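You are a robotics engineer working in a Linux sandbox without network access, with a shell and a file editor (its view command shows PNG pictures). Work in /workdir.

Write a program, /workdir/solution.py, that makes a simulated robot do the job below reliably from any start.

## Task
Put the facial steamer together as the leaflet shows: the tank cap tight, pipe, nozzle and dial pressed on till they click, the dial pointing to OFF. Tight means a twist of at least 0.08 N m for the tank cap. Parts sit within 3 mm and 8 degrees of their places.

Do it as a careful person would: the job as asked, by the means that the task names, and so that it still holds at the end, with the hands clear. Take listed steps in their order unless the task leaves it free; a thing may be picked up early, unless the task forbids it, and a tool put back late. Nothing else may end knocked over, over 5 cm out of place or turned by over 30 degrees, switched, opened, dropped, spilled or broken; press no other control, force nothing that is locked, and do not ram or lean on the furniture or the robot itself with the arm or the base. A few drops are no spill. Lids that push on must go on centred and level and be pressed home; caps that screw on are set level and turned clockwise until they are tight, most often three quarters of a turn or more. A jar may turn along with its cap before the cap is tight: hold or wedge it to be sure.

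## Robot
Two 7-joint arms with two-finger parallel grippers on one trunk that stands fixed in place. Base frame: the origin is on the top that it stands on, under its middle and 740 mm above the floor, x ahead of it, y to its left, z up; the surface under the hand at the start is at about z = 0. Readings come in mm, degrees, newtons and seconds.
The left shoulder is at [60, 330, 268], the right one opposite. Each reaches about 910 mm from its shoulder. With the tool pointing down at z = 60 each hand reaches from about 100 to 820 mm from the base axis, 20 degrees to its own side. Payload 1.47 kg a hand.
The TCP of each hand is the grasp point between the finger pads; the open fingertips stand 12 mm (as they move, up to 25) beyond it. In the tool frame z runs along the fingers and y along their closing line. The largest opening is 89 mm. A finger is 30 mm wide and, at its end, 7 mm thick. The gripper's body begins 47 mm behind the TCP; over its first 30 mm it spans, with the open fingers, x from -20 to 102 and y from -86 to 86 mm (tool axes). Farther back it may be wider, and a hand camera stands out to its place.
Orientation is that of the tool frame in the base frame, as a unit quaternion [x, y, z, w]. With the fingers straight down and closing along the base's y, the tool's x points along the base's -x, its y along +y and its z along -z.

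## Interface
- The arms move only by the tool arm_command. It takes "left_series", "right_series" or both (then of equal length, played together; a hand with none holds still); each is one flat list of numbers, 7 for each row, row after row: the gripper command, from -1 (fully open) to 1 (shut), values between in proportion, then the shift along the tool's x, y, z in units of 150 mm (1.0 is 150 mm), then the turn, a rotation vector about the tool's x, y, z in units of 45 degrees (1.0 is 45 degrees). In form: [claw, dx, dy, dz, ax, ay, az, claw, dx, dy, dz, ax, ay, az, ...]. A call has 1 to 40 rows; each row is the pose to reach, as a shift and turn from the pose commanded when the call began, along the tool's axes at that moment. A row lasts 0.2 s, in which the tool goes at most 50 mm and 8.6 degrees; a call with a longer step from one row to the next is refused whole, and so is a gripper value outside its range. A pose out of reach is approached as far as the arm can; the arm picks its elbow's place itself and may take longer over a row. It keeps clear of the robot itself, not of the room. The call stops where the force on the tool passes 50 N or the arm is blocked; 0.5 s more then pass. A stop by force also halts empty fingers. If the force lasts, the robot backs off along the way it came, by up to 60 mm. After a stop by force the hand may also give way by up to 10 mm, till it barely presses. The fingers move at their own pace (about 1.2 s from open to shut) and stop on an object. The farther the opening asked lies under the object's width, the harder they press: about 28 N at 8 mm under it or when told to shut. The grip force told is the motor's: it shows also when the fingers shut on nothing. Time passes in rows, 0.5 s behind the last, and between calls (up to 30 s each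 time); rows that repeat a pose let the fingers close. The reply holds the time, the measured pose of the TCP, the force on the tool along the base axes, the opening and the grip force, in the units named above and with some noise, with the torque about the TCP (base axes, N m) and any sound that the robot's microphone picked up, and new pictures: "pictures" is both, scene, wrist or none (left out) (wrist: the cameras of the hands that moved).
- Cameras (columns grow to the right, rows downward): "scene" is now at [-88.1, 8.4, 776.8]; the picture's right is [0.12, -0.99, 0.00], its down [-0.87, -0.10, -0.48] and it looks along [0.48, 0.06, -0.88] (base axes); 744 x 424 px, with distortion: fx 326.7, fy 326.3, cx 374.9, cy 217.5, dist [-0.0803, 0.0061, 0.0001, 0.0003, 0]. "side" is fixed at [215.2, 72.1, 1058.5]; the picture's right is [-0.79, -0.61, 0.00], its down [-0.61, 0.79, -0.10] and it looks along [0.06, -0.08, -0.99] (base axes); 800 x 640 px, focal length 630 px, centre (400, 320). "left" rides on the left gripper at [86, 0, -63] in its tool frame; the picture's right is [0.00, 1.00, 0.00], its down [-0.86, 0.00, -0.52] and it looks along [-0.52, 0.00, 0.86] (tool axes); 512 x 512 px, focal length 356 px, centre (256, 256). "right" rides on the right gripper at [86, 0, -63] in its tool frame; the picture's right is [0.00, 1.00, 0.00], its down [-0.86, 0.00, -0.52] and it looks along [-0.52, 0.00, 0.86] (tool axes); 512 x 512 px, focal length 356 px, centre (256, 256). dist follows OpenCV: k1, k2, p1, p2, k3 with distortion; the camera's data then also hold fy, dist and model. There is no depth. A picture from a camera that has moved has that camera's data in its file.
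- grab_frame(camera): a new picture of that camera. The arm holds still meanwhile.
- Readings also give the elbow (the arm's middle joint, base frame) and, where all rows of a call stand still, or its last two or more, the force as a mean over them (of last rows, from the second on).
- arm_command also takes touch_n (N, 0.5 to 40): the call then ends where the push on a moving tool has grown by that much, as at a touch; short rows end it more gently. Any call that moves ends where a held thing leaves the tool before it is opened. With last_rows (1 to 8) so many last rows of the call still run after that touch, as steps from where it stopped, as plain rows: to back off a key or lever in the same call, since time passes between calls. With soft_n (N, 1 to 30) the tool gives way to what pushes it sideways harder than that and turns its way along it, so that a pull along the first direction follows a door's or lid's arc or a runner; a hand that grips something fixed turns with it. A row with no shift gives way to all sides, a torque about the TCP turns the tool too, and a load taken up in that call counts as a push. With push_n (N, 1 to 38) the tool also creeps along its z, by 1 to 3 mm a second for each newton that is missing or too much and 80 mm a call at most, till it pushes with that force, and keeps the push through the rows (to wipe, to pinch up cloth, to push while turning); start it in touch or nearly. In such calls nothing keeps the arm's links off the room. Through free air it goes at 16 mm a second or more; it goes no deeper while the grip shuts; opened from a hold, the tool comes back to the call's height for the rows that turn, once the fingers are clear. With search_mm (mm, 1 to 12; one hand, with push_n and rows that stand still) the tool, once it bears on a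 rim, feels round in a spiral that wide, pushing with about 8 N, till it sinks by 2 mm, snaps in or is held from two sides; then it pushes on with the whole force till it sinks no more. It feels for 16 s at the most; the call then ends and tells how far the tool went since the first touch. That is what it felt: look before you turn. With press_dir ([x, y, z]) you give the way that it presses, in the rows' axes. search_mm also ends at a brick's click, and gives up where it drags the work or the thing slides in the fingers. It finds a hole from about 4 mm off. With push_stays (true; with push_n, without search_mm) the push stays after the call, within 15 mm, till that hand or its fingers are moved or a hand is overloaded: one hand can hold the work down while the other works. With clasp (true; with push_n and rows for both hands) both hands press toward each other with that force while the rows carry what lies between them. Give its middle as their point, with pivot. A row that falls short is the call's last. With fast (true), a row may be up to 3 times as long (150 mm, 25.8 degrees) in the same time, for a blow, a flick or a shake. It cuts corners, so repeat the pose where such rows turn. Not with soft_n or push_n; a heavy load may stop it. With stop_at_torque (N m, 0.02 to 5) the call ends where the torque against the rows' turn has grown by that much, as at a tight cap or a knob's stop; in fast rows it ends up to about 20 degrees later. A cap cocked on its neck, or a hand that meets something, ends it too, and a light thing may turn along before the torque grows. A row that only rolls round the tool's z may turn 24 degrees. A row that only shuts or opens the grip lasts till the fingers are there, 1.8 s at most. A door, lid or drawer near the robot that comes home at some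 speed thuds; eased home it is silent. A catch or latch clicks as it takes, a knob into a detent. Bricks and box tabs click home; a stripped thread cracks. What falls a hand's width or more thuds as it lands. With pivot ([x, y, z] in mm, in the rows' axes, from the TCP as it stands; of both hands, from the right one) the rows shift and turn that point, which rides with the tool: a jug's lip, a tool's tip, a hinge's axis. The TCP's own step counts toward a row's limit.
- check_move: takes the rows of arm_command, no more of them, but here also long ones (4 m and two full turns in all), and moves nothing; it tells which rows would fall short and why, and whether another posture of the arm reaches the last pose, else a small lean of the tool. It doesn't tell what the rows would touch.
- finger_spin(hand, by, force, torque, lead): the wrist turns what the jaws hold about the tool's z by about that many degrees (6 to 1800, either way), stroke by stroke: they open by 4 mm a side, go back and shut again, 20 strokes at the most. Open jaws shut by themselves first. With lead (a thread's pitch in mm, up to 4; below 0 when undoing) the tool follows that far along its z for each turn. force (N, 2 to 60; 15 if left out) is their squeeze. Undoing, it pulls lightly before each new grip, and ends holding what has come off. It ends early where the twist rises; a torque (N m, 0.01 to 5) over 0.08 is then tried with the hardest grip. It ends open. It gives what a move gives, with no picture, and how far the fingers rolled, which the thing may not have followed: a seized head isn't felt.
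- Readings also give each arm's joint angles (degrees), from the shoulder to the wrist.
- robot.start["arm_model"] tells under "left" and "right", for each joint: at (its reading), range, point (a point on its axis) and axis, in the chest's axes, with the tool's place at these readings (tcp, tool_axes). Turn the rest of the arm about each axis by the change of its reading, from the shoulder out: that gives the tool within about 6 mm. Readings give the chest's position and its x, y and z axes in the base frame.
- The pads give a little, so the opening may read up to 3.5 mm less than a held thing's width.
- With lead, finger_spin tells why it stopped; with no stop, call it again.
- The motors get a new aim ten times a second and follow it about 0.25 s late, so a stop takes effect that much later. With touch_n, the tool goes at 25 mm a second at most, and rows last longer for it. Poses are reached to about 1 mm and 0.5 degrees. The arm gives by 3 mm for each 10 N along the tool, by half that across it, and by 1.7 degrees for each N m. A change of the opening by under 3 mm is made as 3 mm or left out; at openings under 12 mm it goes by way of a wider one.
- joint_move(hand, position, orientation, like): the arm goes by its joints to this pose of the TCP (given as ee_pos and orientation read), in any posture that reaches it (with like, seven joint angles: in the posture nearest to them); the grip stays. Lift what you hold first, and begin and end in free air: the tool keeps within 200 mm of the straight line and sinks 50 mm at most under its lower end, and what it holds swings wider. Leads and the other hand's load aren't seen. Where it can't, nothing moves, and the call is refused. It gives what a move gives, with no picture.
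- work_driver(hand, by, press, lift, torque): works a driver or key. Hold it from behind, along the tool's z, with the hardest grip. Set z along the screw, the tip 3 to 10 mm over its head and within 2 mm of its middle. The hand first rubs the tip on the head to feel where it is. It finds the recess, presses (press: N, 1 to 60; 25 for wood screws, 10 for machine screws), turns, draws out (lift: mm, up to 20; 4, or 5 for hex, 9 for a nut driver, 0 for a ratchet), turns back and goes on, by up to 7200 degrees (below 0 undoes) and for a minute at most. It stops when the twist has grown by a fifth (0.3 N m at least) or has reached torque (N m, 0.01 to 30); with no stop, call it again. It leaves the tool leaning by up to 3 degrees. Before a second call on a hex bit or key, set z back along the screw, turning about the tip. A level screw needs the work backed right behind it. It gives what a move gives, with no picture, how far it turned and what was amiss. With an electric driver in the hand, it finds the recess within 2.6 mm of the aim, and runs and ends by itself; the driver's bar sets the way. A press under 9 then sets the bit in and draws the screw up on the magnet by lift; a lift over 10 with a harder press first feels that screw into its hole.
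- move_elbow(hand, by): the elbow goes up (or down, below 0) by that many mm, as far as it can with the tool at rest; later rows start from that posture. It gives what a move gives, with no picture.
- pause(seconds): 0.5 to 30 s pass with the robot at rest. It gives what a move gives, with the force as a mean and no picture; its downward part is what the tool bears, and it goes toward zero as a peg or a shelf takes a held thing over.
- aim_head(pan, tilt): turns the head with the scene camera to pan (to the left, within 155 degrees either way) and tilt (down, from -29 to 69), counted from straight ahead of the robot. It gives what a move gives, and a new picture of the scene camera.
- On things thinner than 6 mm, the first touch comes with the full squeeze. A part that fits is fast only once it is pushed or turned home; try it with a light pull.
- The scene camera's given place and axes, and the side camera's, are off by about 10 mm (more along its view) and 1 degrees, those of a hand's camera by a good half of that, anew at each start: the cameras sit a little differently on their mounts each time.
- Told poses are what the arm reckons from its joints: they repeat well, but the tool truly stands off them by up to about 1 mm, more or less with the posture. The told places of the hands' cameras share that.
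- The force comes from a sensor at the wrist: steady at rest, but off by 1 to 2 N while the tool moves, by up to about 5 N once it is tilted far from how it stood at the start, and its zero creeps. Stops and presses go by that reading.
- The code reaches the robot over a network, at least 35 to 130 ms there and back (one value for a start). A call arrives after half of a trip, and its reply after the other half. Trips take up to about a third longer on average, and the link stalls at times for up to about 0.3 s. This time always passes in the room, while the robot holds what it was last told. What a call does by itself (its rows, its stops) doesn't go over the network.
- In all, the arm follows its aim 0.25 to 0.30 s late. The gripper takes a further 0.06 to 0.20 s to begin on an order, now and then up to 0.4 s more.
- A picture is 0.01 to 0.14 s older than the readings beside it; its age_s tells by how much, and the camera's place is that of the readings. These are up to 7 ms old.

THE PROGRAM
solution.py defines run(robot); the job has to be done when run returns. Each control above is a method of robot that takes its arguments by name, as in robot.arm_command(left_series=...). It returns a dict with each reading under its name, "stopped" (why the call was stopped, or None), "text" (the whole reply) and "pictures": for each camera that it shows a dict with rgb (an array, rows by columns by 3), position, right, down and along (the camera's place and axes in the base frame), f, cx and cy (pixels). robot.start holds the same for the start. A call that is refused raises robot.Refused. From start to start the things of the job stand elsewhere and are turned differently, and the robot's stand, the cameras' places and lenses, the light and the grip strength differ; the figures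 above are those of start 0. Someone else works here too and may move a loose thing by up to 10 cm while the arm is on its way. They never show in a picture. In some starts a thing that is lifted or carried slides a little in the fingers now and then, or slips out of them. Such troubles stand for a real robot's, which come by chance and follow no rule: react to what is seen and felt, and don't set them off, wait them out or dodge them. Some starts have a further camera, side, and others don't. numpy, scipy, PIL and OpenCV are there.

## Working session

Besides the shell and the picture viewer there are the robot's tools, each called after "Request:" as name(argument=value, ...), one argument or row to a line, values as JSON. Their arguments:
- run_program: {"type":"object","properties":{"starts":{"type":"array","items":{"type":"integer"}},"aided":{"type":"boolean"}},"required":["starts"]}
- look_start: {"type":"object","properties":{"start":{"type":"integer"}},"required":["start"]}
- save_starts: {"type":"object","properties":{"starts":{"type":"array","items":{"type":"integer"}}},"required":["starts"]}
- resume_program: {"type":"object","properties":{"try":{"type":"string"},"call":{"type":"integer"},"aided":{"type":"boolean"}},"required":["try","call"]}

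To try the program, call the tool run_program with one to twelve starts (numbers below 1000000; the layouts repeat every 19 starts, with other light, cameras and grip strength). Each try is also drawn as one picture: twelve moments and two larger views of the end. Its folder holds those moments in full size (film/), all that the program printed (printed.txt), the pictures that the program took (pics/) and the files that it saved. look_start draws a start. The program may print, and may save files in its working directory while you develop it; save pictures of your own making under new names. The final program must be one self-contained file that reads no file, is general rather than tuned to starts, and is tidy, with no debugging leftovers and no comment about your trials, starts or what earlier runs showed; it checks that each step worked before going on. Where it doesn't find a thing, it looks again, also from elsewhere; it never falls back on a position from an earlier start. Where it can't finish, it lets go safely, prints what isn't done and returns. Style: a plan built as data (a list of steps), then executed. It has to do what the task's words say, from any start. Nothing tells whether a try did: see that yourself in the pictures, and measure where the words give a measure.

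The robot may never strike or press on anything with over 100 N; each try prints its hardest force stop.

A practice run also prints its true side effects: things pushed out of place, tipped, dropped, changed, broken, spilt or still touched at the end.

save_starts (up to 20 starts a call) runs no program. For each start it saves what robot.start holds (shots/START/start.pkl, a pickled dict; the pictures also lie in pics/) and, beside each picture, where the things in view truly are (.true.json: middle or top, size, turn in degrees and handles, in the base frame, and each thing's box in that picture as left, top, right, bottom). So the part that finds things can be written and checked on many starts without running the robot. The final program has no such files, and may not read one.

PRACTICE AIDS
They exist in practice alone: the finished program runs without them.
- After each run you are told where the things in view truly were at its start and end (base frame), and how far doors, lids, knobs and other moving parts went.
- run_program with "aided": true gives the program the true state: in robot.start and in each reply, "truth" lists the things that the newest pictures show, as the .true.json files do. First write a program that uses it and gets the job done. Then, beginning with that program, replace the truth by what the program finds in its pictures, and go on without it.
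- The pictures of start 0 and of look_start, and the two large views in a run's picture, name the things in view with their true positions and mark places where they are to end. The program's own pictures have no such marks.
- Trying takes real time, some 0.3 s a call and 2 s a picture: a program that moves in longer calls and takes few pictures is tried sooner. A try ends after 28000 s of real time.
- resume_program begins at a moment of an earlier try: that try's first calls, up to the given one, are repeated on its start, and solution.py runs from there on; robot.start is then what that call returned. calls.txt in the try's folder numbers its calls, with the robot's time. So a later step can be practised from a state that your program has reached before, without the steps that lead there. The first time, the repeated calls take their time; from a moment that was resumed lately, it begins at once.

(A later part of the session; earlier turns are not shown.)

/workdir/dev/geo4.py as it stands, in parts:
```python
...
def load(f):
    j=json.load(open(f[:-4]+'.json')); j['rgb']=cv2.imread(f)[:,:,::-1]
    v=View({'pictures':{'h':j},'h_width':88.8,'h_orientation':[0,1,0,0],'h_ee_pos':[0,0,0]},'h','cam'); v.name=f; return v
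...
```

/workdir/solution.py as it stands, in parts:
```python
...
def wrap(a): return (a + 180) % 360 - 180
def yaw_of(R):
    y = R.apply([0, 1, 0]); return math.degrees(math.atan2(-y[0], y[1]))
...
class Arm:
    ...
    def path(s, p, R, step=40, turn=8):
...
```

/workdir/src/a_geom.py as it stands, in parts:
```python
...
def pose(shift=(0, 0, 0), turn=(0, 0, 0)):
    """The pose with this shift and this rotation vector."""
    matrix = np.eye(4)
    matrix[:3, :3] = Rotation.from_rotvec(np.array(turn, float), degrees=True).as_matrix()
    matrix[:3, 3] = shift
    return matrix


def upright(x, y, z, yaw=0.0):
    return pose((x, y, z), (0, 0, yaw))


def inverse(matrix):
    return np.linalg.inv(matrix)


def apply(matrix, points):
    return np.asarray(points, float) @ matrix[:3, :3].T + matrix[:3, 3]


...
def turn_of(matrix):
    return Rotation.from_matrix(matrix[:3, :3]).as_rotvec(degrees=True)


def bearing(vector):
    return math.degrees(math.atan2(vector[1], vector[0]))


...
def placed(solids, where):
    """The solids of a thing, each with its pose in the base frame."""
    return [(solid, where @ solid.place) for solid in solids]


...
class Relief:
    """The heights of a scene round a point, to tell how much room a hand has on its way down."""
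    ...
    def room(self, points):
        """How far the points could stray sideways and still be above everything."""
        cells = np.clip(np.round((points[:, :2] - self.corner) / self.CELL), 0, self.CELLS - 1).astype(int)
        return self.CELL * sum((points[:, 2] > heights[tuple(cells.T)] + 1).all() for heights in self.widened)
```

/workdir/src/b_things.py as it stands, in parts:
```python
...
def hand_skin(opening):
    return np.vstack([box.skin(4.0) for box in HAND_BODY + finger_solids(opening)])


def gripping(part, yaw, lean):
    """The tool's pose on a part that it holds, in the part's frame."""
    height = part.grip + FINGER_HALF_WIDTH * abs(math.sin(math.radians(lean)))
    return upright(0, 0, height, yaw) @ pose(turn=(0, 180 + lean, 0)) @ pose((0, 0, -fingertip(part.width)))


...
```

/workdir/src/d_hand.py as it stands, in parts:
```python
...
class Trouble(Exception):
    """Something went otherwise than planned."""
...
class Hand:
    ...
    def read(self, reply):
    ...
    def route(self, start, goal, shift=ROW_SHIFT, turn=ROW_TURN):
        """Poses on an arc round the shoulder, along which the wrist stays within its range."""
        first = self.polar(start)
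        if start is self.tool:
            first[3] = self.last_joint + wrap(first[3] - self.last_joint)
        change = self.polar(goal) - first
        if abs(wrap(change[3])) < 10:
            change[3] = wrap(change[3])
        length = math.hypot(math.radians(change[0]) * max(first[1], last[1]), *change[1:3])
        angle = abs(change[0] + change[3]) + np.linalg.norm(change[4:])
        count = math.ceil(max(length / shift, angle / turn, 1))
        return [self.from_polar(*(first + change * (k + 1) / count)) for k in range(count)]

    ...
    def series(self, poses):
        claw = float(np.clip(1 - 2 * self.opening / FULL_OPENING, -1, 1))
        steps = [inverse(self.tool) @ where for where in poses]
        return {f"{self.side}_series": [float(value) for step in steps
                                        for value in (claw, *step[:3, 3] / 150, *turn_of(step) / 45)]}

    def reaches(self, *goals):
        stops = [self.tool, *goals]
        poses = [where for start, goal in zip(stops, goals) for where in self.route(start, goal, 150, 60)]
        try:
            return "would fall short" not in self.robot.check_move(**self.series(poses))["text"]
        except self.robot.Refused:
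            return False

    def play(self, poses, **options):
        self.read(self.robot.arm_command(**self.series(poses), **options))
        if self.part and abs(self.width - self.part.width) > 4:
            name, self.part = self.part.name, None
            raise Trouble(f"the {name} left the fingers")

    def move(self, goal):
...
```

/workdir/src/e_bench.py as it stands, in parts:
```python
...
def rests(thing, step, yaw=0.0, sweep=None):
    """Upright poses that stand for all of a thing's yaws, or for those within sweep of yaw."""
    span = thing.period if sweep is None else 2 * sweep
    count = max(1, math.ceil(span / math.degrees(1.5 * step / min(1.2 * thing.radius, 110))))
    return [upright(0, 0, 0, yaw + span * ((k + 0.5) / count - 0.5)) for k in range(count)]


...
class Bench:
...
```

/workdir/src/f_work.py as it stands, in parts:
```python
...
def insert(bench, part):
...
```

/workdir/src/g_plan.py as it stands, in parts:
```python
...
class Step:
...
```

```bash
cd /workdir && cat > dev/wrap.py <<'E'


# ---- DEV WRAPPER ----
import sys as _sys, pickle as _pk, time as _time, traceback as _tb
np.set_printoptions(precision=1, suppress=True, linewidth=220)
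_NAMES={'steamer body':BODY,'charcoal filter':FILTER,'water tank':TANK,'tank cap':CAP,'steam pipe':PIPE,'aroma basket':BASKET,'aroma wick':WICK,'swivel nozzle':NOZZLE,'dial knob':DIAL}
_BY={t.name:t for t in _NAMES.values()}
_TRUTH={}; _LOG=[]; _FITS=[]; _STATES={}; _P=[None]
def _tpose(t):
    p=upright(t['centre'][0],t['centre'][1],t['foot_top_z'][0],t['yaw'])
    return p@pose((0,9,0)) if 'nozzle' in t['name'] else p
def _who(skip=2):
    f=_sys._getframe(skip); o=[]
    while f and f.f_code.co_name not in('run','_run'):
        n=f.f_code.co_name
        if not n.startswith(('_','<')) and n not in('play','call','attempt'): o.append(n)
        f=f.f_back
    return '>'.join(reversed(o))
class _Proxy:
    def __init__(s,robot): s.r=robot; s.n=_RESUME[0] if _RESUME else 0; s.start=robot.start; s.Refused=robot.Refused; s.keep('start',{},robot.start); s.bench=None
    def keep(s,name,kw,rep):
        for t in rep.get('truth') or []:
            if t['name'] in _NAMES: _TRUTH[_NAMES[t['name']]]=t
        r=dict(rep); r['pictures']={k:{**p,'rgb':cv2.imencode('.png',np.asarray(p['rgb']),[16,1])[1]} for k,p in (rep.get('pictures') or {}).items()}
        _LOG.append((s.n,name,kw,r))
    def __getattr__(s,name):
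        def call(**kw):
            try: rep=getattr(s.r,name)(**kw)
            except s.Refused as e:
                print('   REFUSED',name,_who(),str(e)[:200]); _LOG.append((s.n,name,kw,None)); raise
            if name!='check_move': s.n+=1
            s.keep(name,kw,rep)
            if name=='check_move':
                if 'short' in rep['text']: print('   check',_who(),rep['text'][:110])
                elif not _STATES.get('okay'): _STATES['okay']=1; print('   check ok text:',rep['text'][:200])
                return rep
            side=next((k[:-7] for k in kw if k.endswith('_series')),kw.get('camera',kw.get('hand')))
            if side in('left','right'):
                T=pose(rep[side+'_ee_pos'],Rotation.from_quat(rep[side+'_orientation']).as_rotvec(degrees=True))
                extra=[l[:130] for l in rep['text'].split('\n') if not l.startswith(('left','right','chest','head','t:'))]
                if name=='grab_frame': print('%d look %s %s'%(s.n,side[0],_who()))
                else: print('%d t%.0f %s %s %s yaw%.0f j7 %.0f F%s T%s w%.1f'%(s.n,rep['t'],side[0],_who(),T[:3,3],yaw_of(T),rep[side+'_joint angles'][6],np.array(rep.get(side+'_mean force',rep[side+'_force'])),rep[side+'_ft_torque'],rep[side+'_width']),{k:v for k,v in kw.items() if k in('push_n','search_mm')} or '',extra or '')
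            else: print(s.n,name,kw)
            return rep
        return call
_refine=refine
def refine(view,solids,guess,others,slack,reach=5.0,axes=ORIGIN):
    r=_refine(view,solids,guess,others,slack,reach,axes)
    th=next((t for t in _NAMES.values() if t.solids is solids),BODY if solids[0] is BODY.solids[0] else None)
    who=_who().split('>')[-3:]
    e=''
    if th in _TRUTH:
        g=_tpose(_TRUTH[th]); e='err%s'%(r.pose-g)[:3,3]+(' %.1f'%wrap(bearing(r.pose[:,0])-bearing(g[:,0])) if th.period or th is DIAL else '')+(' TILT%d'%_TRUTH[th]['tilt'] if _TRUTH[th]['tilt'] else '')
    print('      fit %s %s %.2f/%.2f at%s moved%s %s'%(th.name if th else solids[0].tint,'>'.join(who),r.support,r.shown,r.pose[:3,3],(r.pose-guess)[:3,3],e))
    _FITS.append((_P[0].n,th and th.name,who,view.camera,[(type(s).__name__,vars(s)) for s in solids],guess,[(type(s).__name__,vars(s),w) for s,w in others],slack,reach,axes,r.pose,r.support,r.shown,_TRUTH.get(th)))
    return r
_solve=solve_mount
def solve_mount(shots,mount):
    m,b,s=_solve(shots,mount); d=inverse(mount)@m
    print('   MOUNT',d[:3,3],turn_of(d).round(2).tolist(),'support %.2f'%s,'body err',(b-_tpose(_TRUTH[BODY]))[:2,3] if BODY in _TRUTH else b[:2,3])
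    return m,b,s
_mark=mark_bearing
def mark_bearing(view,dial):
    m=_mark(view,dial)
    print('      mark',m if m is None else 'dial yaw %.1f'%wrap(bearing(dial[:,0])+m-180),'true',_TRUTH.get(DIAL,{}).get('yaw'))
    return m
def _plain(v):
    if isinstance(v,Thing): return ('thing',v.name)
    if isinstance(v,Hand): return ('hand',v.side)
    if isinstance(v,np.ndarray): return ('array',v.tolist())
    if isinstance(v,dict): return ('dict',[(_plain(k),_plain(x)) for k,x in v.items()])
    if isinstance(v,(list,set)): return (type(v).__name__,[_plain(x) for x in v])
    return ('raw',v.item() if isinstance(v,np.generic) else v)
def _unplain(v,b):
    k,x=v
    return {'thing':lambda:_BY[x],'hand':lambda:b.hands[x=='right'],'array':lambda:np.array(x),'dict':lambda:{_unplain(p,b):_unplain(q,b) for p,q in x},'list':lambda:[_unplain(p,b) for p in x],'set':lambda:{_unplain(p,b) for p in x},'raw':lambda:x}[k]()
def _state(b): return [{k:_plain(v) for k,v in vars(o).items() if k not in('robot','hands')} for o in (b,*b.hands)]
def _restore(b,st):
    for o,d in zip((b,*b.hands),st):
        for k,v in d.items(): setattr(o,k,_unplain(v,b))
_init=Bench.__init__
def _init2(b,robot):
    _init(b,robot); robot.bench=b
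    if _RESUME: _restore(b,_RESUME[3])
Bench.__init__=_init2
def _traced(i,j,f):
    def _g(bench,part):
        _STATES[i,j,_P[0].n]=_state(bench)
        print('== step %d.%d %s %s (call %d, cpu %.0f)'%(i,j,f.__name__,part.name,_P[0].n,_time.process_time()))
        return f(bench,part)
    return _g
PLAN[:]=[Step(s.aim,s.part,tuple(_traced(i,j,f) for j,f in enumerate(s.actions) if not _RESUME or (i,j)>=_RESUME[1:3])) for i,s in enumerate(PLAN) if (not _RESUME or i>=_RESUME[1]) and i<=_UNTIL]
_run=run
def run(robot):
    _P[0]=p=_Proxy(robot)
    try:
        if _HOOK: _HOOK(p)
        else: _run(p)
    except Exception: print(_tb.format_exc()[-1500:])
    finally:
        _pk.dump((_LOG,_FITS),open('log.pkl','wb')); _pk.dump(_STATES,open('states.pkl','wb'))
        print('END calls',p.n,'cpu %.0f'%_time.process_time())
        for k in range(_PAD): print(' '*200)
E
cat > dev/build.py <<'E'
"""build.py final | [until=N] [resume=RUN:step.action[:call]] [hook=file]"""
import sys,glob,pickle,ast
src=''.join(open(f).read() for f in sorted(glob.glob('/workdir/src/*.py')))
o=dict(a.split('=') for a in sys.argv[1:] if '=' in a)
if 'final' not in sys.argv:
    res=None
    if 'resume' in o:
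        run,ij,*c=o['resume'].split(':'); i,j=map(int,ij.split('.'))
        st=pickle.load(open(glob.glob(f'/workdir/runs/{run}*/states.pkl')[0],'rb'))
        k=[k for k in st if k[:2]==(i,j) and (not c or k[2]==int(c[0]))][0]; res=(k[2],i,j,st[k]); print('resume at call',k[2])
    src+='\n_RESUME=%r\n_UNTIL=%d\n_PAD=%d\n_HOOK=None\n'%(res,int(o.get('until',99)),int(o.get('pad',0)))+open('/workdir/dev/wrap.py').read()
    if 'hook' in o: src+=open(o['hook']).read()
ast.parse(src); open('/workdir/solution.py','w').write(src)
print(len(src.splitlines()),'lines')
E
python dev/build.py && python -c "
import importlib.util,builtins,ast,sys
sys.path.insert(0,'/workdir'); import solution as S
import symtable
def walk(t):
    for s in t.get_symbols():
        if s.is_global() and s.is_referenced() and not hasattr(S,s.get_name()) and not hasattr(builtins,s.get_name()): print('undefined',s.get_name(),t.get_name())
    for c in t.get_children(): walk(c)
walk(symtable.symtable(open('solution.py').read(),'s','exec'))
import time,numpy as np
t=time.time(); r=S.Relief(S.placed(S.BODY.solids,S.ORIGIN),np.zeros(3)); print(time.time()-t, len(S.hand_skin(30)))
print(r.room(S.apply(S.SEATS[S.FILTER].pose()@S.gripping(S.FILTER,0,0),S.hand_skin(29))))
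print(S.gripping(S.DIAL,0,15).round(2), len(S.rests(S.BODY,9)))
"; rm -rf __pycache__; head -20 runs/007_start10/calls.txt
```

```text
1510 lines
undefined side top
undefined t top
undefined i top
undefined s top
undefined last route
undefined parts top
0.045920610427856445 10656
12.0
[[-1.   0.  -0.3  6.5]
 [ 0.   1.   0.   0. ]
 [ 0.3  0.  -1.  32.2]
 [ 0.   0.   0.   1. ]] 52
1 0.8 s arm_command
2 1.7 s arm_command
3 5.8 s arm_command
4 9.8 s arm_command
5 10.0 s check_move
6 10.1 s check_move
7 10.3 s check_move
8 10.4 s check_move
9 10.5 s check_move
10 10.7 s check_move
11 10.8 s check_move
12 10.9 s check_move
13 11.1 s check_move
14 11.2 s check_move
15 11.3 s check_move
16 11.5 s check_move
17 11.6 s check_move
18 11.7 s check_move
19 14.6 s arm_command
20 14.7 s check_move
```

```bash
cd /workdir && python - <<'E'
p='src/d_hand.py'; s=open(p).read()
s=s.replace("max(first[1], last[1])","(first[1] + max(change[1], 0))")
open(p,'w').write(s)
p='dev/wrap.py'; s=open(p).read()
s=s.replace("if name!='check_move': s.n+=1","s.n+=1")
open(p,'w').write(s)
E
python dev/build.py
```

```text
1510 lines
```

Request:
run_program(
  starts=[3],
  aided=true,
)

```text
start 3: the program ran to its end; ended at 28 s after 10 calls; force stops 0; side effects: none; picture: runs/017_start3/film.png
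truly, at the start (base frame, mm): steamer body middle [246.0, 41.0, 32.0], turned -90.0 degrees; charcoal filter middle [295.0, 307.0, 19.0], turned -90.0 degrees; water tank middle [285.0, 372.0, 53.0], turned -90.0 degrees; aroma basket middle [216.0, -193.0, 18.0], turned -92.0 degrees; aroma wick middle [286.0, -201.0, 23.0], turned -92.0 degrees; tank cap middle [225.0, 242.0, 13.0], turned -90.0 degrees; steam pipe middle [275.0, -356.0, 54.0], turned -92.0 degrees; swivel nozzle middle [270.0, -273.0, 41.0], turned -72.0 degrees; dial knob middle [295.0, 247.0, 13.0], turned -150.0 degrees; steamer leaflet middle [540.0, -33.0, 133.0], turned -85.0 degrees; left steamer tray middle [255.0, 327.0, 7.0], turned -90.0 degrees; right steamer tray middle [243.0, -279.0, 7.0], turned -92.0 degrees; honey stock carton middle [640.0, 425.0, 55.0], turned -91.0 degrees
truly, at the end (base frame, mm): steamer body middle [246.0, 41.0, 32.0], turned -90.0 degrees; charcoal filter middle [295.0, 307.0, 19.0], turned -90.0 degrees; water tank middle [285.0, 372.0, 53.0], turned -90.0 degrees; aroma basket middle [216.0, -193.0, 18.0], turned -92.0 degrees; aroma wick middle [286.0, -201.0, 23.0], turned -92.0 degrees; tank cap middle [225.0, 242.0, 13.0], turned -90.0 degrees; steam pipe middle [275.0, -356.0, 54.0], turned -92.0 degrees; swivel nozzle middle [270.0, -273.0, 41.0], turned -72.0 degrees; dial knob middle [295.0, 247.0, 13.0], turned -150.0 degrees; steamer leaflet middle [540.0, -33.0, 133.0], turned -85.0 degrees; right steamer tray middle [243.0, -279.0, 7.0], turned -92.0 degrees; olive stock carton middle [640.0, -380.0, 55.0], turned -92.0 degrees
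== step 0.0 find_body body (call 0, cpu 1)
1 t1 l find_body>body_guesses>park_both>rise>move [424.  185.8 329.9] yaw-0 j7 -140 F[ 0.1 -0.3 -0.5] T[0.05, 0.02, -0.01] w88.9  
2 t2 r find_body>body_guesses>park_both>rise>move [379.9 -93.1 329.8] yaw0 j7 -141 F[-0.2  0.  -0.2] T[0.0, -0.03, 0.0] w88.9  
3 t7 l find_body>body_guesses>park_both>park>move [339.9 388.4 329.8] yaw-204 j7 -17 F[ 0.2 -0.4 -0.5] T[0.06, 0.03, 0.0] w88.9  
4 t9 l find_body>body_guesses>park_both>park>move [296.7 425.7 330.5] yaw-158 j7 17 F[ 0.3 -0.1 -0.4] T[0.02, 0.04, 0.0] w88.9  
5 t14 r find_body>body_guesses>park_both>park>move [ 344.7 -372.8  330. ] yaw-155 j7 -27 F[-0.1 -0.1 -0.2] T[0.01, -0.01, 0.0] w88.9  
6 t16 r find_body>body_guesses>park_both>park>move [ 296.7 -425.6  330.3] yaw-202 j7 6 F[ 0.   0.  -0.2] T[0.01, -0.01, 0.0] w88.9  
7 aim_head {'pan': 0, 'tilt': 63}
      fit body find_body>body_guesses 0.83/1.00 at[237.6  45.7  -7.7] moved[ 2.6  0.7 -7.7] err[-8.4  4.7 -7.7] 1.9
      fit body find_body>body_guesses 0.59/1.00 at[267.7  42.   -4.7] moved[ 7.7  2.  -4.7] err[21.7  1.  -4.7] 41.0
      fit body find_body>body_guesses 0.59/1.00 at[296.5  63.1  -3.3] moved[ 1.5 -1.9 -3.3] err[50.5 22.1 -3.3] 85.9
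   check ok text: every row is in reach
9 t28 l find_body>calibrate>shot_of_body>move [305.  -62.3 329.7] yaw-238 j7 -1 F[-0.1 -0.1  0. ] T[0.01, -0.01, 0.0] w88.9  
Traceback (most recent call last):
  File "solution.py", line 1505, in run
    else: _run(p)
          ~~~~^^^
  File "solution.py", line 1402, in run
    action(bench, step.part)
    ~~~~~~^^^^^^^^^^^^^^^^^^
  File "solution.py", line 1497, in _g
    return f(bench,part)
  File "solution.py", line 1056, in find_body
    calibrate(bench, hand)
    ~~~~~~~~~^^^^^^^^^^^^^
  File "solution.py", line 1036, in calibrate
    shots = [shot_of_body(bench, hand.overlooking(bench.body[:3, 3] + UP * DECK, LOOKOUT), ASTRAY + 20, 45)]
             ~~~~~~~~~~~~^^^^^^^^^^^^^^^^^^^^^^^^^^^^^^^^^^^^^^^^^^^^^^^^^^^^^^^^^^^^^^^^^^^^^^^^^^^^^^^^^^
  File "solution.py", line 1023, in shot_of_body
    view = hand.look()
  File "solution.py", line 775, in look
    reply = self.robot.grab_frame(camera=self.side)
  File "solution.py", line 1446, in call
    T=pose(rep[side+'_ee_pos'],Rotation.from_quat(rep[side+'_orientation']).as_rotvec(degrees=True))
           ~~~^^^^^^^^^^^^^^^^
KeyError: 'left_ee_pos'

END calls 10 cpu 8
```

```bash
cd /workdir && python - <<'E'
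p='src/d_hand.py'; s=open(p).read()
s=s.replace('''        self.read(self.robot.arm_command(**self.series(poses), **options))
        if self.part and abs(self.width - self.part.width) > 4:
            name, self.part = self.part.name, None
            raise Trouble(f"the {name} left the fingers")
''','''        reply = self.robot.arm_command(**self.series(poses), **options)
        self.read(reply)
        if self.part and abs(self.width - self.part.width) > 4:
            name, self.part = self.part.name, None
            raise Trouble(f"the {name} left the fingers")
        return reply
''')
s=s.replace('''        reply = self.robot.grab_frame(camera=self.side)
        picture = reply["pictures"][self.side]
''','''        picture = self.play([self.tool], pictures="wrist")["pictures"][self.side]
''')
s=s.replace('''"would fall short" not in self.robot''','''"fall short" not in self.robot''')
open(p,'w').write(s)
p='dev/wrap.py'; s=open(p).read()
s=s.replace("if name=='grab_frame': print('%d look %s %s'%(s.n,side[0],_who()))","if kw.get('pictures'): print('%d LOOK %s %s %s'%(s.n,side[0],_who(),T[:3,3]))")
open(p,'w').write(s)
E
python dev/build.py
```

```text
1511 lines
```

Request:
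run_program(
  starts=[3],
  aided=true,
)

```text
start 3: the program ran to its end; ended at 418 s after 276 calls; force stops 0; side effects: none; picture: runs/018_start3/film.png
truly, at the start (base frame, mm): steamer body middle [246.0, 41.0, 32.0], turned -90.0 degrees; charcoal filter middle [295.0, 307.0, 19.0], turned -90.0 degrees; water tank middle [285.0, 372.0, 53.0], turned -90.0 degrees; aroma basket middle [216.0, -193.0, 18.0], turned -92.0 degrees; aroma wick middle [286.0, -201.0, 23.0], turned -92.0 degrees; tank cap middle [225.0, 242.0, 13.0], turned -90.0 degrees; steam pipe middle [275.0, -356.0, 54.0], turned -92.0 degrees; swivel nozzle middle [270.0, -273.0, 41.0], turned -72.0 degrees; dial knob middle [295.0, 247.0, 13.0], turned -150.0 degrees; steamer leaflet middle [540.0, -33.0, 133.0], turned -85.0 degrees; left steamer tray middle [255.0, 327.0, 7.0], turned -90.0 degrees; right steamer tray middle [243.0, -279.0, 7.0], turned -92.0 degrees; honey stock carton middle [640.0, 425.0, 55.0], turned -91.0 degrees
truly, at the end (base frame, mm): steamer body middle [246.0, 41.0, 32.0], turned -90.0 degrees; charcoal filter middle [268.0, 83.0, 60.0], turned -107.0 degrees; water tank middle [268.0, 83.0, 94.0], turned -158.0 degrees; aroma basket middle [216.0, -193.0, 18.0], turned -92.0 degrees; aroma wick middle [286.0, -201.0, 23.0], turned -92.0 degrees; tank cap middle [268.0, 83.0, 139.0], turned 24.0 degrees; steam pipe middle [269.0, -3.0, 96.0], turned -37.0 degrees; swivel nozzle middle [270.0, -273.0, 41.0], turned -72.0 degrees; dial knob middle [295.0, 247.0, 13.0], turned -150.0 degrees; steamer leaflet middle [540.0, -33.0, 133.0], turned -85.0 degrees; right steamer tray middle [243.0, -279.0, 7.0], turned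 -92.0 degrees; left steamer tray middle [255.0, 327.0, 7.0], turned -90.0 degrees; honey stock carton middle [640.0, 425.0, 55.0], turned -91.0 degrees
.9  
== step 6.1 bring pipe (call 262, cpu 65)
264 t398 r bring>fly>rise>move [ 274.7 -355.6  291.4] yaw-180 j7 4 F[ 0.  -0.1 -0.2] T[0.01, 0.0, 0.01] w29.9  
265 t401 r bring>fly>move [270.6  -0.7 290.9] yaw-119 j7 -7 F[-0.2  0.   0. ] T[-0.01, -0.03, 0.01] w29.9  
266 LOOK r bring>look [271.   -1.2 291. ]
      fit body bring>see_body 0.80/0.94 at[247.1  41.1  -0.2] moved[ 0.4 -0.4 -0.2] err[ 1.1  0.1 -0.2] 0.3
267 t403 r bring>move [270.   -2.3 186.8] yaw-119 j7 -8 F[0.1 0.  0. ] T[-0.01, 0.01, 0.02] w29.9  
268 LOOK r bring>look [270.2  -2.3 187.1]
      fit pipe bring>see_held 0.64/0.87 at[269.5  -2.9  75.7] moved[ 0.6 -0.3 -0. ] err[-0.5  0.1 -0.3]
      fit body bring>see_body 0.73/0.84 at[246.7  40.9  -0. ] moved[-0.4 -0.2 -0. ] err[ 0.7 -0.1 -0. ] 0.4
269 t405 r bring>settle>move [270.6  -2.7 175.8] yaw-119 j7 -7 F[-0.3 -0.2 -0.1] T[0.01, -0.04, 0.01] w29.9  
270 t406 r bring>settle>move [270.5  -2.8 176.7] yaw-119 j7 -7 F[-0.3 -0.3  0.2] T[0.03, -0.05, 0.01] w29.9  
271 t407 r bring>settle>move [269.7  -2.2 176.6] yaw-119 j7 -7 F[-0.2 -0.1  0.1] T[0.0, -0.03, 0.02] w29.9  
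272 t408 r bring>settle>move [270.4  -2.1 176.2] yaw-119 j7 -7 F[-0.2  0.   0.1] T[-0.02, -0.04, 0.02] w29.9  
== step 6.2 insert pipe (call 272, cpu 65)
273 t412 r insert>feel [269.8  -1.9 157.5] yaw-119 j7 -6 F[-0.4  0.1  0.7] T[0.04, -0.01, 0.01] w29.9  ["stopped in row 15 (right hand): the force on the tool changed by as much as was asked; the commanded pose now lies on the row's li"]
274 t414 r insert>push [271.6   0.4 157.2] yaw-119 j7 -6 F[-1.8 -0.7 12.6] T[0.02, 0.01, 0.01] w29.9 {'push_n': 14.0} 
== step 6.3 release pipe (call 274, cpu 65)
275 t416 r release>let_go>set_opening [271.6   0.4 158. ] yaw-119 j7 -6 F[-0.2 -0.2  0.6] T[0.02, -0.05, 0.01] w42.9  
276 t418 r release>move [270.3  -2.1 177.7] yaw-119 j7 -7 F[-0.2 -0.1  0.2] T[0.01, -0.03, 0.01] w42.9  
Traceback (most recent call last):
  File "solution.py", line 1506, in run
    else: _run(p)
          ~~~~^^^
  File "solution.py", line 1403, in run
    action(bench, step.part)
    ~~~~~~^^^^^^^^^^^^^^^^^^
  File "solution.py", line 1498, in _g
    return f(bench,part)
  File "solution.py", line 1251, in release
    hand.move(shifted(hand.tool, UP * (part.height - part.grip + 15)))
    ~~~~~~~~~^^^^^^^^^^^^^^^^^^^^^^^^^^^^^^^^^^^^^^^^^^^^^^^^^^^^^^^^^
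  File "solution.py", line 743, in move
    raise Trouble(f"the {self.side} hand fell short")
<run_path>.Trouble: the right hand fell short

END calls 276 cpu 65
```

```bash
cd /workdir; grep -v "scan_part\|track_round" runs/018_start3/printed.txt | cut -c1-210 | sed -n 1,175p
```

```text
== step 0.0 find_body body (call 0, cpu 1)
1 t1 l find_body>body_guesses>park_both>rise>move [423.4 185.6 330.1] yaw-0 j7 -140 F[ 0.3 -0.2 -0.5] T[0.03, 0.05, -0.01] w88.9  
2 t2 r find_body>body_guesses>park_both>rise>move [380.  -93.  330.3] yaw0 j7 -141 F[ 0.   0.  -0.1] T[-0.01, 0.0, -0.01] w88.9  
3 t7 l find_body>body_guesses>park_both>park>move [340.6 388.7 330.4] yaw-204 j7 -17 F[ 0.1 -0.4 -0.3] T[0.06, 0.01, 0.0] w88.9  
4 t9 l find_body>body_guesses>park_both>park>move [296.6 425.3 329.4] yaw-158 j7 18 F[ 0.2  0.1 -0.5] T[-0.01, 0.03, 0.0] w88.9  
5 t14 r find_body>body_guesses>park_both>park>move [ 344.5 -372.8  330.2] yaw-155 j7 -27 F[ 0.  -0.1 -0.2] T[0.02, 0.0, 0.0] w88.9  
6 t16 r find_body>body_guesses>park_both>park>move [ 296.9 -425.4  329.8] yaw-202 j7 5 F[ 0.2  0.  -0.1] T[0.01, 0.02, 0.01] w88.9  
7 aim_head {'pan': 0, 'tilt': 63}
      fit body find_body>body_guesses 0.84/1.00 at[237.4  45.7  -7.2] moved[ 2.4  0.7 -7.2] err[-8.6  4.7 -7.2] 1.9
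      fit body find_body>body_guesses 0.59/1.00 at[267.7  42.2  -5.2] moved[ 2.7  2.2 -5.2] err[21.7  1.2 -5.2] 40.5
      fit body find_body>body_guesses 0.59/1.00 at[303.5  77.8  -5.5] moved[ 3.5  2.8 -5.5] err[57.5 36.8 -5.5] 104.7
   check ok text: every row is in reach
9 t28 l find_body>calibrate>shot_of_body>move [302.7 -62.1 330.7] yaw-239 j7 -1 F[ 0.2  0.  -0.7] T[0.0, 0.02, 0.0] w88.9  
10 LOOK l find_body>calibrate>shot_of_body>look [302.9 -61.7 330.7]
      fit body calibrate>shot_of_body>scan_body 0.83/1.00 at[248.2  48.2 -12.3] moved[-0.2  0.5 -0.3] err[  2.2   7.2 -12.3] 0.3
      fit body calibrate>shot_of_body>scan_body 0.83/1.00 at[248.2  47.8 -11.8] moved[ -6.2  15.1 -23.8] err[  2.2   6.8 -11.8] 0.4
      fit body calibrate>shot_of_body>scan_body 0.57/1.00 at[285.1  42.7  -9.1] moved[ -5.3  13.  -21.1] err[39.1  1.7 -9.1] 45.4
12 t40 l find_body>calibrate>shot_of_body>move [202.1  52.8 175.5] yaw44 j7 -74 F[-0.1 -0.3 -0.6] T[0.05, -0.01, -0.01] w88.9  
13 LOOK l find_body>calibrate>shot_of_body>look [202.1  52.6 175.5]
      fit body calibrate>shot_of_body>scan_body 0.92/1.00 at[253.2  41.3 -10.4] moved[-1.  -0.9  1.6] err[  7.2   0.3 -10.4] 0.4
      fit body calibrate>shot_of_body>scan_body 0.69/1.00 at[249.4  43.3 -10.3] moved[  7.2   4.1 -10.3] err[  3.4   2.3 -10.3] -4.9
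      fit body calibrate>shot_of_body>scan_body 0.47/1.00 at[250.8  35.1  -2.8] moved[-0.3  4.9 -2.8] err[ 4.8 -5.9 -2.8] 4.4
15 t47 l find_body>calibrate>shot_of_body>move [266.   85.2 174.5] yaw-156 j7 63 F[ 0.1 -0.5 -0.3] T[0.07, 0.02, 0.0] w88.9  
16 t48 l find_body>calibrate>shot_of_body>move [266.5  85.4 174.8] yaw-157 j7 63 F[ 0.3 -0.2 -0.8] T[0.03, 0.06, 0.01] w88.9  
17 LOOK l find_body>calibrate>shot_of_body>look [266.3  85.3 174.8]
      fit body calibrate>shot_of_body>scan_body 0.89/1.00 at[241.1  43.7 -10.3] moved[-0.1 -0.6  1.7] err[ -4.9   2.7 -10.3] 0.5
      fit body calibrate>shot_of_body>scan_body 0.42/1.00 at[247.8  46.5   0.2] moved[-5.4  2.2  0.2] err[1.8 5.5 0.2] 1.4
      fit body calibrate>shot_of_body>scan_body 0.39/1.00 at[232.3  37.6 -13.8] moved[ 0.1  2.3 -1.8] err[-13.7  -3.4 -13.8] 7.6
19 t52 l find_body>calibrate>shot_of_body>move [204.6  16.4 130.3] yaw-237 j7 1 F[-0.2 -0.3 -0.4] T[0.04, -0.02, 0.0] w88.9  
20 LOOK l find_body>calibrate>shot_of_body>look [204.7  16.7 130.4]
      fit body calibrate>shot_of_body>scan_body 0.91/0.93 at[248.1  47.8 -10.3] moved[-2.  -1.9  1.7] err[  2.1   6.8 -10.3] 0.4
      fit body calibrate>shot_of_body>scan_body 0.50/0.91 at[249.8  42.1  -5.6] moved[-0.2  4.4 -5.6] err[ 3.8  1.1 -5.6] 3.5
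      fit body calibrate>shot_of_body>scan_body 0.33/0.93 at[239.6  41.8  -1.4] moved[ 1.5  1.2 -1.4] err[-6.4  0.8 -1.4] -7.6
22 t56 l find_body>calibrate>shot_of_body>move [287.8  70.7 129.4] yaw-237 j7 -12 F[ 0.2 -0.3 -0.7] T[0.05, 0.03, 0.0] w88.9  
23 LOOK l find_body>calibrate>shot_of_body>look [287.6  70.5 129.5]
      fit body calibrate>shot_of_body>scan_body 0.90/0.94 at[247.8  47.7  -9.9] moved[-0.2 -0.1  2.1] err[ 1.8  6.7 -9.9] 0.4
      fit body calibrate>shot_of_body>scan_body 0.34/0.92 at[257.2  41.1  -5.5] moved[ 0.2  2.4 -5.5] err[11.2  0.1 -5.5] 6.4
      fit body calibrate>shot_of_body>scan_body 0.21/0.93 at[259.5  49.5   2.7] moved[-0.5 -1.3  2.7] err[13.5  8.5  2.7] -5.9
   MOUNT [  4.4   0.2 -11. ] [-0.29, 0.02, -0.05] support 0.82 body err [0.7 0.4]
24 t60 l find_body>calibrate>use>park>rise>move [287.8  71.8 330.8] yaw-237 j7 -13 F[ 0.2  0.  -0.4] T[-0.01, 0.02, -0.01] w88.9  
25 t63 l find_body>calibrate>use>park>move [295.7 425.3 327.6] yaw-158 j7 13 F[ 0.4 -0.4 -0.4] T[0.06, 0.04, 0.0] w88.9  
27 t68 r find_body>calibrate>shot_of_body>move [351.5  92.1 327.8] yaw-124 j7 3 F[ 0.2 -0.7 -0.3] T[0.11, 0.03, 0.01] w88.9  
28 t69 r find_body>calibrate>shot_of_body>move [301.5 151.5 329.8] yaw-117 j7 6 F[ 0.  -0.3 -0.2] T[0.05, 0.0, 0.0] w88.9  
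29 LOOK r find_body>calibrate>shot_of_body>look [302.5 151.5 330. ]
      fit body calibrate>shot_of_body>scan_body 0.82/1.00 at[242.9  32.2 -13.8] moved[ 0.2 -2.2 -1.8] err[ -3.1  -8.8 -13.8] 0.8
      fit body calibrate>shot_of_body>scan_body 0.83/1.00 at[242.9  32.5 -13.4] moved[ -5.8 -13.9 -25.4] err[ -3.1  -8.5 -13.4] 0.8
      fit body calibrate>shot_of_body>scan_body 0.55/1.00 at[255.7  28.5 -13.5] moved[ 1.  -2.9 -1.5] err[  9.7 -12.5 -13.5] 17.5
31 t80 r find_body>calibrate>shot_of_body>move [260.9  -9.7 174.9] yaw-197 j7 67 F[ 0.2 -0.2 -0.1] T[0.03, 0.02, 0.01] w88.9  
32 LOOK r find_body>calibrate>shot_of_body>look [260.9  -9.5 175. ]
      fit body calibrate>shot_of_body>scan_body 0.83/1.00 at[238.6  44.4 -13.1] moved[-1.3  2.9 -1.1] err[ -7.4   3.4 -13.1] 0.7
      fit body calibrate>shot_of_body>scan_body 0.64/1.00 at[241.6  42.6 -12.5] moved[ -7.4  10.1 -12.5] err[ -4.4   1.6 -12.5] 4.0
      fit body calibrate>shot_of_body>scan_body 0.24/0.98 at[251.6  48.7  -2. ] moved[-0.4  4.2 -2. ] err[ 5.6  7.7 -2. ] -7.6
34 t86 r find_body>calibrate>shot_of_body>move [196.9  31.  175.3] yaw-43 j7 -72 F[ 0.1 -0.2 -0.1] T[0.03, 0.01, 0.01] w88.9  
35 t88 r find_body>calibrate>shot_of_body>move [194.5  32.7 175.3] yaw-36 j7 -79 F[ 0.2 -0.4 -0.2] T[0.06, 0.02, 0.0] w88.9  
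36 LOOK r find_body>calibrate>shot_of_body>look [194.5  32.8 175.3]
      fit body calibrate>shot_of_body>scan_body 0.88/1.00 at[253.1  36.9 -13.1] moved[-0.4  1.4 -1.1] err[  7.1  -4.1 -13.1] 0.9
      fit body calibrate>shot_of_body>scan_body 0.88/1.00 at[253.1  36.9 -13.1] moved[ 11.5  -1.6 -13.1] err[  7.1  -4.1 -13.1] 0.9
      fit body calibrate>shot_of_body>scan_body 0.65/1.00 at[250.8  37.5 -12.4] moved[ 21.2  -3.9 -24.4] err[  4.8  -3.5 -12.4] -2.1
38 t92 r find_body>calibrate>shot_of_body>move [295.   18.7 130.1] yaw-118 j7 -7 F[-0.1 -0.4 -0.1] T[0.06, -0.01, 0.01] w88.9  
39 LOOK r find_body>calibrate>shot_of_body>look [294.5  18.7 130. ]
      fit body calibrate>shot_of_body>scan_body 0.84/0.96 at[242.5  34.3 -12.7] moved[-1.7  0.4 -0.7] err[ -3.5  -6.7 -12.7] 0.8
      fit body calibrate>shot_of_body>scan_body 0.28/0.95 at[251.9  31.8  -1.9] moved[-4.3 -5.  -1.9] err[ 5.9 -9.2 -1.9] 7.7
      fit body calibrate>shot_of_body>scan_body 0.15/0.96 at[235.8  24.   -9.9] moved[ 0.7 -0.8  2.1] err[-10.2 -17.   -9.9] 4.7
41 t96 r find_body>calibrate>shot_of_body>move [202.8  56.6 129.8] yaw-117 j7 5 F[0.2 0.  0.1] T[0.0, 0.03, 0.01] w88.9  
42 LOOK r find_body>calibrate>shot_of_body>look [203.1  56.6 129.7]
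      fit body calibrate>shot_of_body>scan_body 0.78/0.97 at[243.2  34.8 -12.8] moved[ 0.7 -2.5 -0.8] err[ -2.8  -6.2 -12.8] 0.8
      fit body calibrate>shot_of_body>scan_body 0.13/0.98 at[241.3  23.9 -18.2] moved[ 1.8 -1.3 -6.2] err[ -4.7 -17.1 -18.2] 3.3
      fit body calibrate>shot_of_body>scan_body 0.18/0.96 at[230.8  44.8   2.3] moved[0.4 1.6 2.3] err[-15.2   3.8   2.3] 10.1
   MOUNT [  0.7   1.  -14.7] [0.25, -0.14, 0.33] support 0.78 body err [0.6 0.3]
== step 1.0 find_parts tray (call 42, cpu 32)
44 t100 r find_parts>search>overlook>fly>rise>move [203.3  56.7 330.5] yaw-117 j7 1 F[ 0.1 -0.2 -0.1] T[0.02, 0.01, 0.0] w88.9  
45 t102 r find_parts>search>overlook>fly>move [ 383.6 -188.7  328.9] yaw-156 j7 0 F[ 0.2 -0.1 -0.3] T[0.02, 0.04, 0.01] w88.9  
46 LOOK r find_parts>search>overlook>look [ 383.7 -188.3  329.1]
      fit grey find_parts>search>scan_tray 0.79/1.00 at[ 240.4 -278.4    0. ] moved[1.9 2.3 0. ] 
      fit grey find_parts>search>scan_tray 0.80/1.00 at[ 240.4 -278.4    0. ] moved[-6.1  2.3  0. ] 
      fit grey find_parts>search>scan_tray 0.46/1.00 at[ 238.6 -323.8    0. ] moved[-0.  -3.1  0. ] 
48 t106 r find_parts>search>overlook>fly>move [ 320.9 -255.9  219.9] yaw-164 j7 2 F[ 0.2 -0.3  0. ] T[0.04, 0.03, 0.01] w88.9  
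49 LOOK r find_parts>search>overlook>look [ 321.2 -255.7  220.1]
50 t121 r find_parts>search>overlook>use>park>rise>move [ 321.4 -255.9  330.1] yaw-164 j7 3 F[ 0.  -0.1 -0.1] T[0.01, 0.0, 0.0] w88.9  
51 t123 r find_parts>search>overlook>use>park>move [ 295.5 -424.7  329.8] yaw-202 j7 14 F[ 0.3 -0.1 -0.2] T[0.01, 0.05, 0.0] w88.9  
53 t124 l find_parts>search>overlook>fly>move [396.2 331.8 330.5] yaw-179 j7 5 F[-0.3 -0.7 -0.1] T[0.1, -0.05, -0.01] w88.9  
54 LOOK l find_parts>search>overlook>look [396.3 331.7 330.4]
      fit grey find_parts>search>scan_tray 0.89/1.00 at[252.4 326.2   0. ] moved[-2.2  2.9  0. ] 
      fit grey find_parts>search>scan_tray 0.89/1.00 at[252.4 326.2   0. ] moved[-2.2 -5.1  0. ] 
      fit grey find_parts>search>scan_tray 0.46/1.00 at[221.8 295.6   0. ] moved[-0.8 -3.7  0. ] 
56 t128 l find_parts>search>overlook>fly>move [336.1 325.2 219.3] yaw-181 j7 6 F[-0.2 -0.4 -0.3] T[0.06, -0.03, 0.0] w88.9  
57 LOOK l find_parts>search>overlook>look [336.5 325.2 219.6]
      mark dial yaw -150.5 true -150.0
== step 2.0 take filter (call 57, cpu 51)
60 t135 l take>come_over>fly>move [295.9 306.4 154.6] yaw-225 j7 -28 F[-0.3 -0.4 -0.3] T[0.07, -0.05, 0.0] w28.4  
61 LOOK l take>come_over>look [296.  306.5 154.6]
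      mark dial yaw -148.8 true -150.0
62 t138 l take>come_over>move [295.  306.4  77. ] yaw-225 j7 -27 F[-0.2 -0.6 -0.3] T[0.09, -0.04, 0.0] w28.4  
63 LOOK l take>come_over>look [295.1 306.4  77. ]
      mark dial yaw -147.7 true -150.0
64 t140 l take>settle>move [296.9 306.3  64.7] yaw-225 j7 -28 F[-0.4 -0.6 -0.4] T[0.09, -0.07, 0.0] w28.4  
65 t141 l take>settle>move [295.7 306.2  64.2] yaw-225 j7 -27 F[-0.6 -0.8 -0.1] T[0.11, -0.09, 0.0] w28.4  
66 t142 l take>settle>move [296.3 306.   64.3] yaw-225 j7 -28 F[-0.3 -0.8 -0.4] T[0.11, -0.05, 0.0] w28.4  
67 t144 l take>feel [296.3 305.7  49.1] yaw-225 j7 -28 F[-0.3 -0.8 -0.3] T[0.11, -0.06, 0.0] w28.4  
68 t145 l take>set_opening [296.3 305.7  49. ] yaw-225 j7 -28 F[-0.5 -0.6 -0.3] T[0.1, -0.05, 0.0] w16.1  
69 t147 l take>feel [296.6 305.9  63.8] yaw-225 j7 -28 F[-0.4 -0.2 -0.6] T[0.03, -0.07, -0.01] w16.1  
== step 2.1 bring filter (call 69, cpu 53)
71 t148 l bring>fly>rise>move [296.3 305.5 173.9] yaw-225 j7 -27 F[-0.3 -0.7 -0.6] T[0.09, -0.05, -0.01] w16.1  
72 t150 l bring>fly>move [269.4  82.7 173. ] yaw-225 j7 2 F[-0.6 -0.7 -0.2] T[0.1, -0.1, 0.0] w16.1  
73 LOOK l bring>look [269.7  83.2 173. ]
      fit body bring>see_body 0.90/0.94 at[246.6  41.4  -0.1] moved[ 0.   0.1 -0.1] err[ 0.6  0.4 -0.1] 0.4
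74 t152 l bring>move [267.8  83.7 112.4] yaw-224 j7 2 F[-0.2 -0.7 -0.3] T[0.1, -0.05, 0.0] w16.1  
75 LOOK l bring>look [268.   83.5 112.4]
      fit filter bring>see_held 0.86/0.87 at[267.2  84.   67.4] moved[-0.5  0.2 -0. ] err[ 0.2 -1.  -0.6]
      fit body bring>see_body 0.91/0.77 at[246.6  41.4   0.1] moved[-0.  -0.1  0.1] err[0.6 0.4 0.1] 0.4
76 t154 l bring>settle>move [268.4  83.2 101. ] yaw-225 j7 2 F[ 0.  -0.7 -0.2] T[0.1, -0.01, 0.01] w16.1  
== step 2.2 insert filter (call 76, cpu 53)
77 t157 l insert>feel [269.3  83.   92.4] yaw-225 j7 2 F[ 0.7 -2.4 -2. ] T[0.08, -0.12, 0.01] w16.1  ["stopped in row 8 (left hand): the force on the tool changed by as much as was asked; the commanded pose now
78 t159 l insert>push [269.8  82.1  89.3] yaw-225 j7 2 F[-3.3  2.8 13.5] T[0.16, 0.0, 0.0] w16.1 {'push_n': 14.0} 
== step 2.3 release filter (call 78, cpu 53)
79 t161 l release>let_go>set_opening [269.9  82.1  89.3] yaw-225 j7 2 F[-0.4 -0.6  0.1] T[0.08, -0.06, 0.0] w29.7  
80 t162 l release>move [269.   83.2 109. ] yaw-225 j7 2 F[-0.2 -0.3 -0.5] T[0.05, -0.05, 0.0] w29.7  
81 LOOK l release>look [269.1  83.1 108.9]
      fit filter release 0.59/0.76 at[269.6  82.4  45.1] moved[ 1.3 -1.1 -0. ] err[ 1.6 -0.6  0.1]
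== step 2.4 press_home filter (call 81, cpu 53)
83 t165 l press_home>set_opening [269.1  83.1 108.9] yaw-225 j7 2 F[-0.3 -0.4 -0.5] T[0.06, -0.07, -0.01] w0.0  
84 t166 l press_home>settle>move [268.4  83.2 104.8] yaw-224 j7 2 F[ 0.  -0.7  0. ] T[0.12, -0.03, 0.0] w0.0  
85 t167 l press_home>settle>move [268.1  83.4 104.7] yaw-224 j7 3 F[-0.4 -0.8 -0.2] T[0.12, -0.07, 0.0] w0.0  
86 t168 l press_home>feel [268.   83.4  99.2] yaw-224 j7 3 F[-0.5 -0.7  0.3] T[0.11, -0.06, 0.0] w0.0  ["stopped in row 5 (left hand): the force on the tool changed by as much as was asked; the commanded pose n
87 t170 l press_home>push [268.1  83.4  99.1] yaw-224 j7 3 F[-2.5  1.9  6.7] T[0.13, 0.05, 0.0] w0.0 {'push_n': 6} 
88 t172 l press_home>move [267.5  83.2 116.6] yaw-224 j7 3 F[-0.3 -0.8 -0.1] T[0.12, -0.06, -0.01] w0.0  
== step 3.0 take tank (call 88, cpu 53)
91 t173 l take>come_over>fly>rise>move [268.2  83.3 154.2] yaw-224 j7 2 F[-0.5 -0.6  0.2] T[0.09, -0.09, 0.0] w48.0  
92 t176 l take>come_over>fly>move [285.8 372.3 153.9] yaw-165 j7 12 F[-0.2 -0.6  0. ] T[0.09, -0.04, 0.0] w65.1  
93 LOOK l take>come_over>look [285.7 372.3 153.9]
      mark dial yaw -153.5 true -150.0
94 t178 l take>come_over>move [284.1 372.4 143.1] yaw-165 j7 12 F[-0.3 -0.6  0.1] T[0.09, -0.06, 0.0] w65.1  
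95 LOOK l take>come_over>look [284.3 372.4 143.3]
      mark dial yaw -153.3 true -150.0
96 t180 l take>settle>move [285.6 371.5 129.6] yaw-165 j7 12 F[-0.4 -0.4 -0.1] T[0.06, -0.08, 0.0] w65.1  
97 t181 l take>settle>move [284.8 372.1 129.6] yaw-165 j7 13 F[-0.1 -0.6 -0.1] T[0.08, -0.03, 0.0] w65.1  
98 t184 l take>feel [284.6 372.2  76.4] yaw-165 j7 13 F[ 0.2 -0.7  0.1] T[0.11, 0.0, 0.0] w65.1  
99 t186 l take>set_opening [284.6 372.2  76.4] yaw-165 j7 13 F[ 0.  -0.8  0.1] T[0.13, -0.01, 0.0] w51.7  
100 t187 l take>feel [284.4 371.8  91.4] yaw-165 j7 14 F[-1.  -0.9 -0.7] T[0.13, -0.14, -0.02] w51.7  
== step 3.1 bring tank (call 100, cpu 54)
102 t189 l bring>fly>rise>move [284.1 372.2 201.8] yaw-165 j7 13 F[-0.2 -0.7 -0.6] T[0.1, -0.04, -0.01] w51.7  
103 t192 l bring>fly>move [267.9  83.2 201.9] yaw-225 j7 0 F[-0.2 -0.8 -0.6] T[0.11, -0.04, -0.01] w51.7  
104 LOOK l bring>look [268.1  83.7 201.9]
      fit body bring>see_body 0.88/0.82 at[246.8  41.5  -0.1] moved[ 0.2  0.1 -0.1] err[ 0.8  0.5 -0.1] 0.4
105 t194 l bring>move [268.5  83.  161.2] yaw-225 j7 0 F[-0.3 -0.7 -0.5] T[0.1, -0.04, -0.01] w51.7  
106 LOOK l bring>look [268.7  82.9 161.5]
      fit tank bring>see_held 0.65/0.99 at[268.9  83.   89.1] moved[-0.3  0.  -0. ] err[-0.1  0.   0.1]
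      fit body bring>see_body 0.90/0.67 at[246.8  41.3  -0.1] moved[ 0.  -0.2 -0.1] err[ 0.8  0.3 -0.1] 0.4
107 t196 l bring>settle>move [267.8  83.6 150.2] yaw-225 j7 -0 F[-0.3 -0.7 -0.7] T[0.1, -0.05, -0.01] w51.7  
108 t197 l bring>settle>move [268.   82.7 150.2] yaw-225 j7 0 F[ 0.1 -0.7 -0.7] T[0.09, 0.0, -0.01] w51.7  
109 t198 l bring>settle>move [269.   84.  149.7] yaw-225 j7 0 F[-0.1 -0.6 -0.7] T[0.08, -0.03, 0.0] w51.7  
110 t199 l bring>settle>move [267.7  83.1 150.7] yaw-225 j7 0 F[ 0.  -0.5 -0.8] T[0.07, -0.01, -0.01] w51.7  
== step 3.2 insert tank (call 110, cpu 55)
111 t203 l insert>feel [267.8  83.3 131.6] yaw-225 j7 1 F[ 0.1  0.2 -0.1] T[0.09, 0.01, -0.01] w51.7  ["stopped in row 16 (left hand): the force on the tool changed by as much as was asked; the commanded pose n
112 t205 l insert>push [267.8  83.6 117.5] yaw-225 j7 1 F[-1.4  2.3  3.8] T[0.16, 0.09, -0.05] w51.7 {'push_n': 8} 
== step 3.3 release tank (call 112, cpu 55)
113 t207 l release>let_go>set_opening [267.7  83.6 117.5] yaw-225 j7 1 F[-0.2 -0.5  0. ] T[0.08, -0.04, -0.01] w64.5  
114 t208 l release>move [267.4  83.3 176.2] yaw-225 j7 0 F[ 0.  -1.  -0.4] T[0.15, -0.01, -0.01] w64.5  
115 LOOK l release>look [267.4  83.2 176.3]
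      fit tank release 0.69/0.85 at[267.9  83.6  45. ] moved[-0.6  0.1 -0. ] err[-0.1  0.6 -0. ]
== step 3.4 press_home tank (call 115, cpu 55)
117 t212 l press_home>set_opening [267.4  83.2 176.1] yaw-225 j7 -0 F[-0.1 -0.6 -0.2] T[0.07, -0.02, -0.01] w0.0  
118 t213 l press_home>settle>move [268.6  83.2 172.8] yaw-224 j7 0 F[-0.2 -0.5  0.1] T[0.07, -0.04, -0.01] w0.0  
119 t215 l press_home>feel [268.7  83.1 167.3] yaw-224 j7 0 F[-1.3  0.3  4. ] T[0.19, -0.03, -0.02] w0.0  ["stopped in row 7 (left hand): the force on the tool changed by as much as was asked; the commanded pos
120 t217 l press_home>push [268.9  83.  167.2] yaw-224 j7 -0 F[-2.1 -0.6  6.2] T[0.16, 0.05, -0.02] w0.0 {'push_n': 6} 
121 t218 l press_home>move [268.4  83.  184.8] yaw-224 j7 -0 F[ 0.2 -0.5 -0.3] T[0.06, 0.03, -0.01] w0.0  
== step 4.0 take cap (call 121, cpu 55)
124 t220 l take>come_over>fly>rise>move [268.9  83.6 200.7] yaw-224 j7 -0 F[-0.2 -0.6 -0.3] T[0.09, -0.03, -0.02] w43.1  
125 t222 l take>come_over>fly>move [225.2 241.9 200.2] yaw90 j7 -54 F[-0.1 -0.5 -0.1] T[0.07, -0.02, -0.01] w48.8  
126 LOOK l take>come_over>look [225.3 241.8 200.4]
      mark dial yaw -148.1 true -150.0
127 t224 l take>come_over>move [224.7 242.7  63.8] yaw90 j7 -33 F[ 0.3 -0.7  0.1] T[0.1, 0.03, -0.01] w48.8  
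128 LOOK l take>come_over>look [224.8 242.7  63.9]
      mark dial yaw -146.5 true -150.0
129 t228 l take>come_over>search>overlook>use>park>rise>move [224.4 242.6 330.8] yaw-270 j7 -33 F[-0.1 -0.8 -0.3] T[0.12, -0.02, -0.02] w48.8  
```

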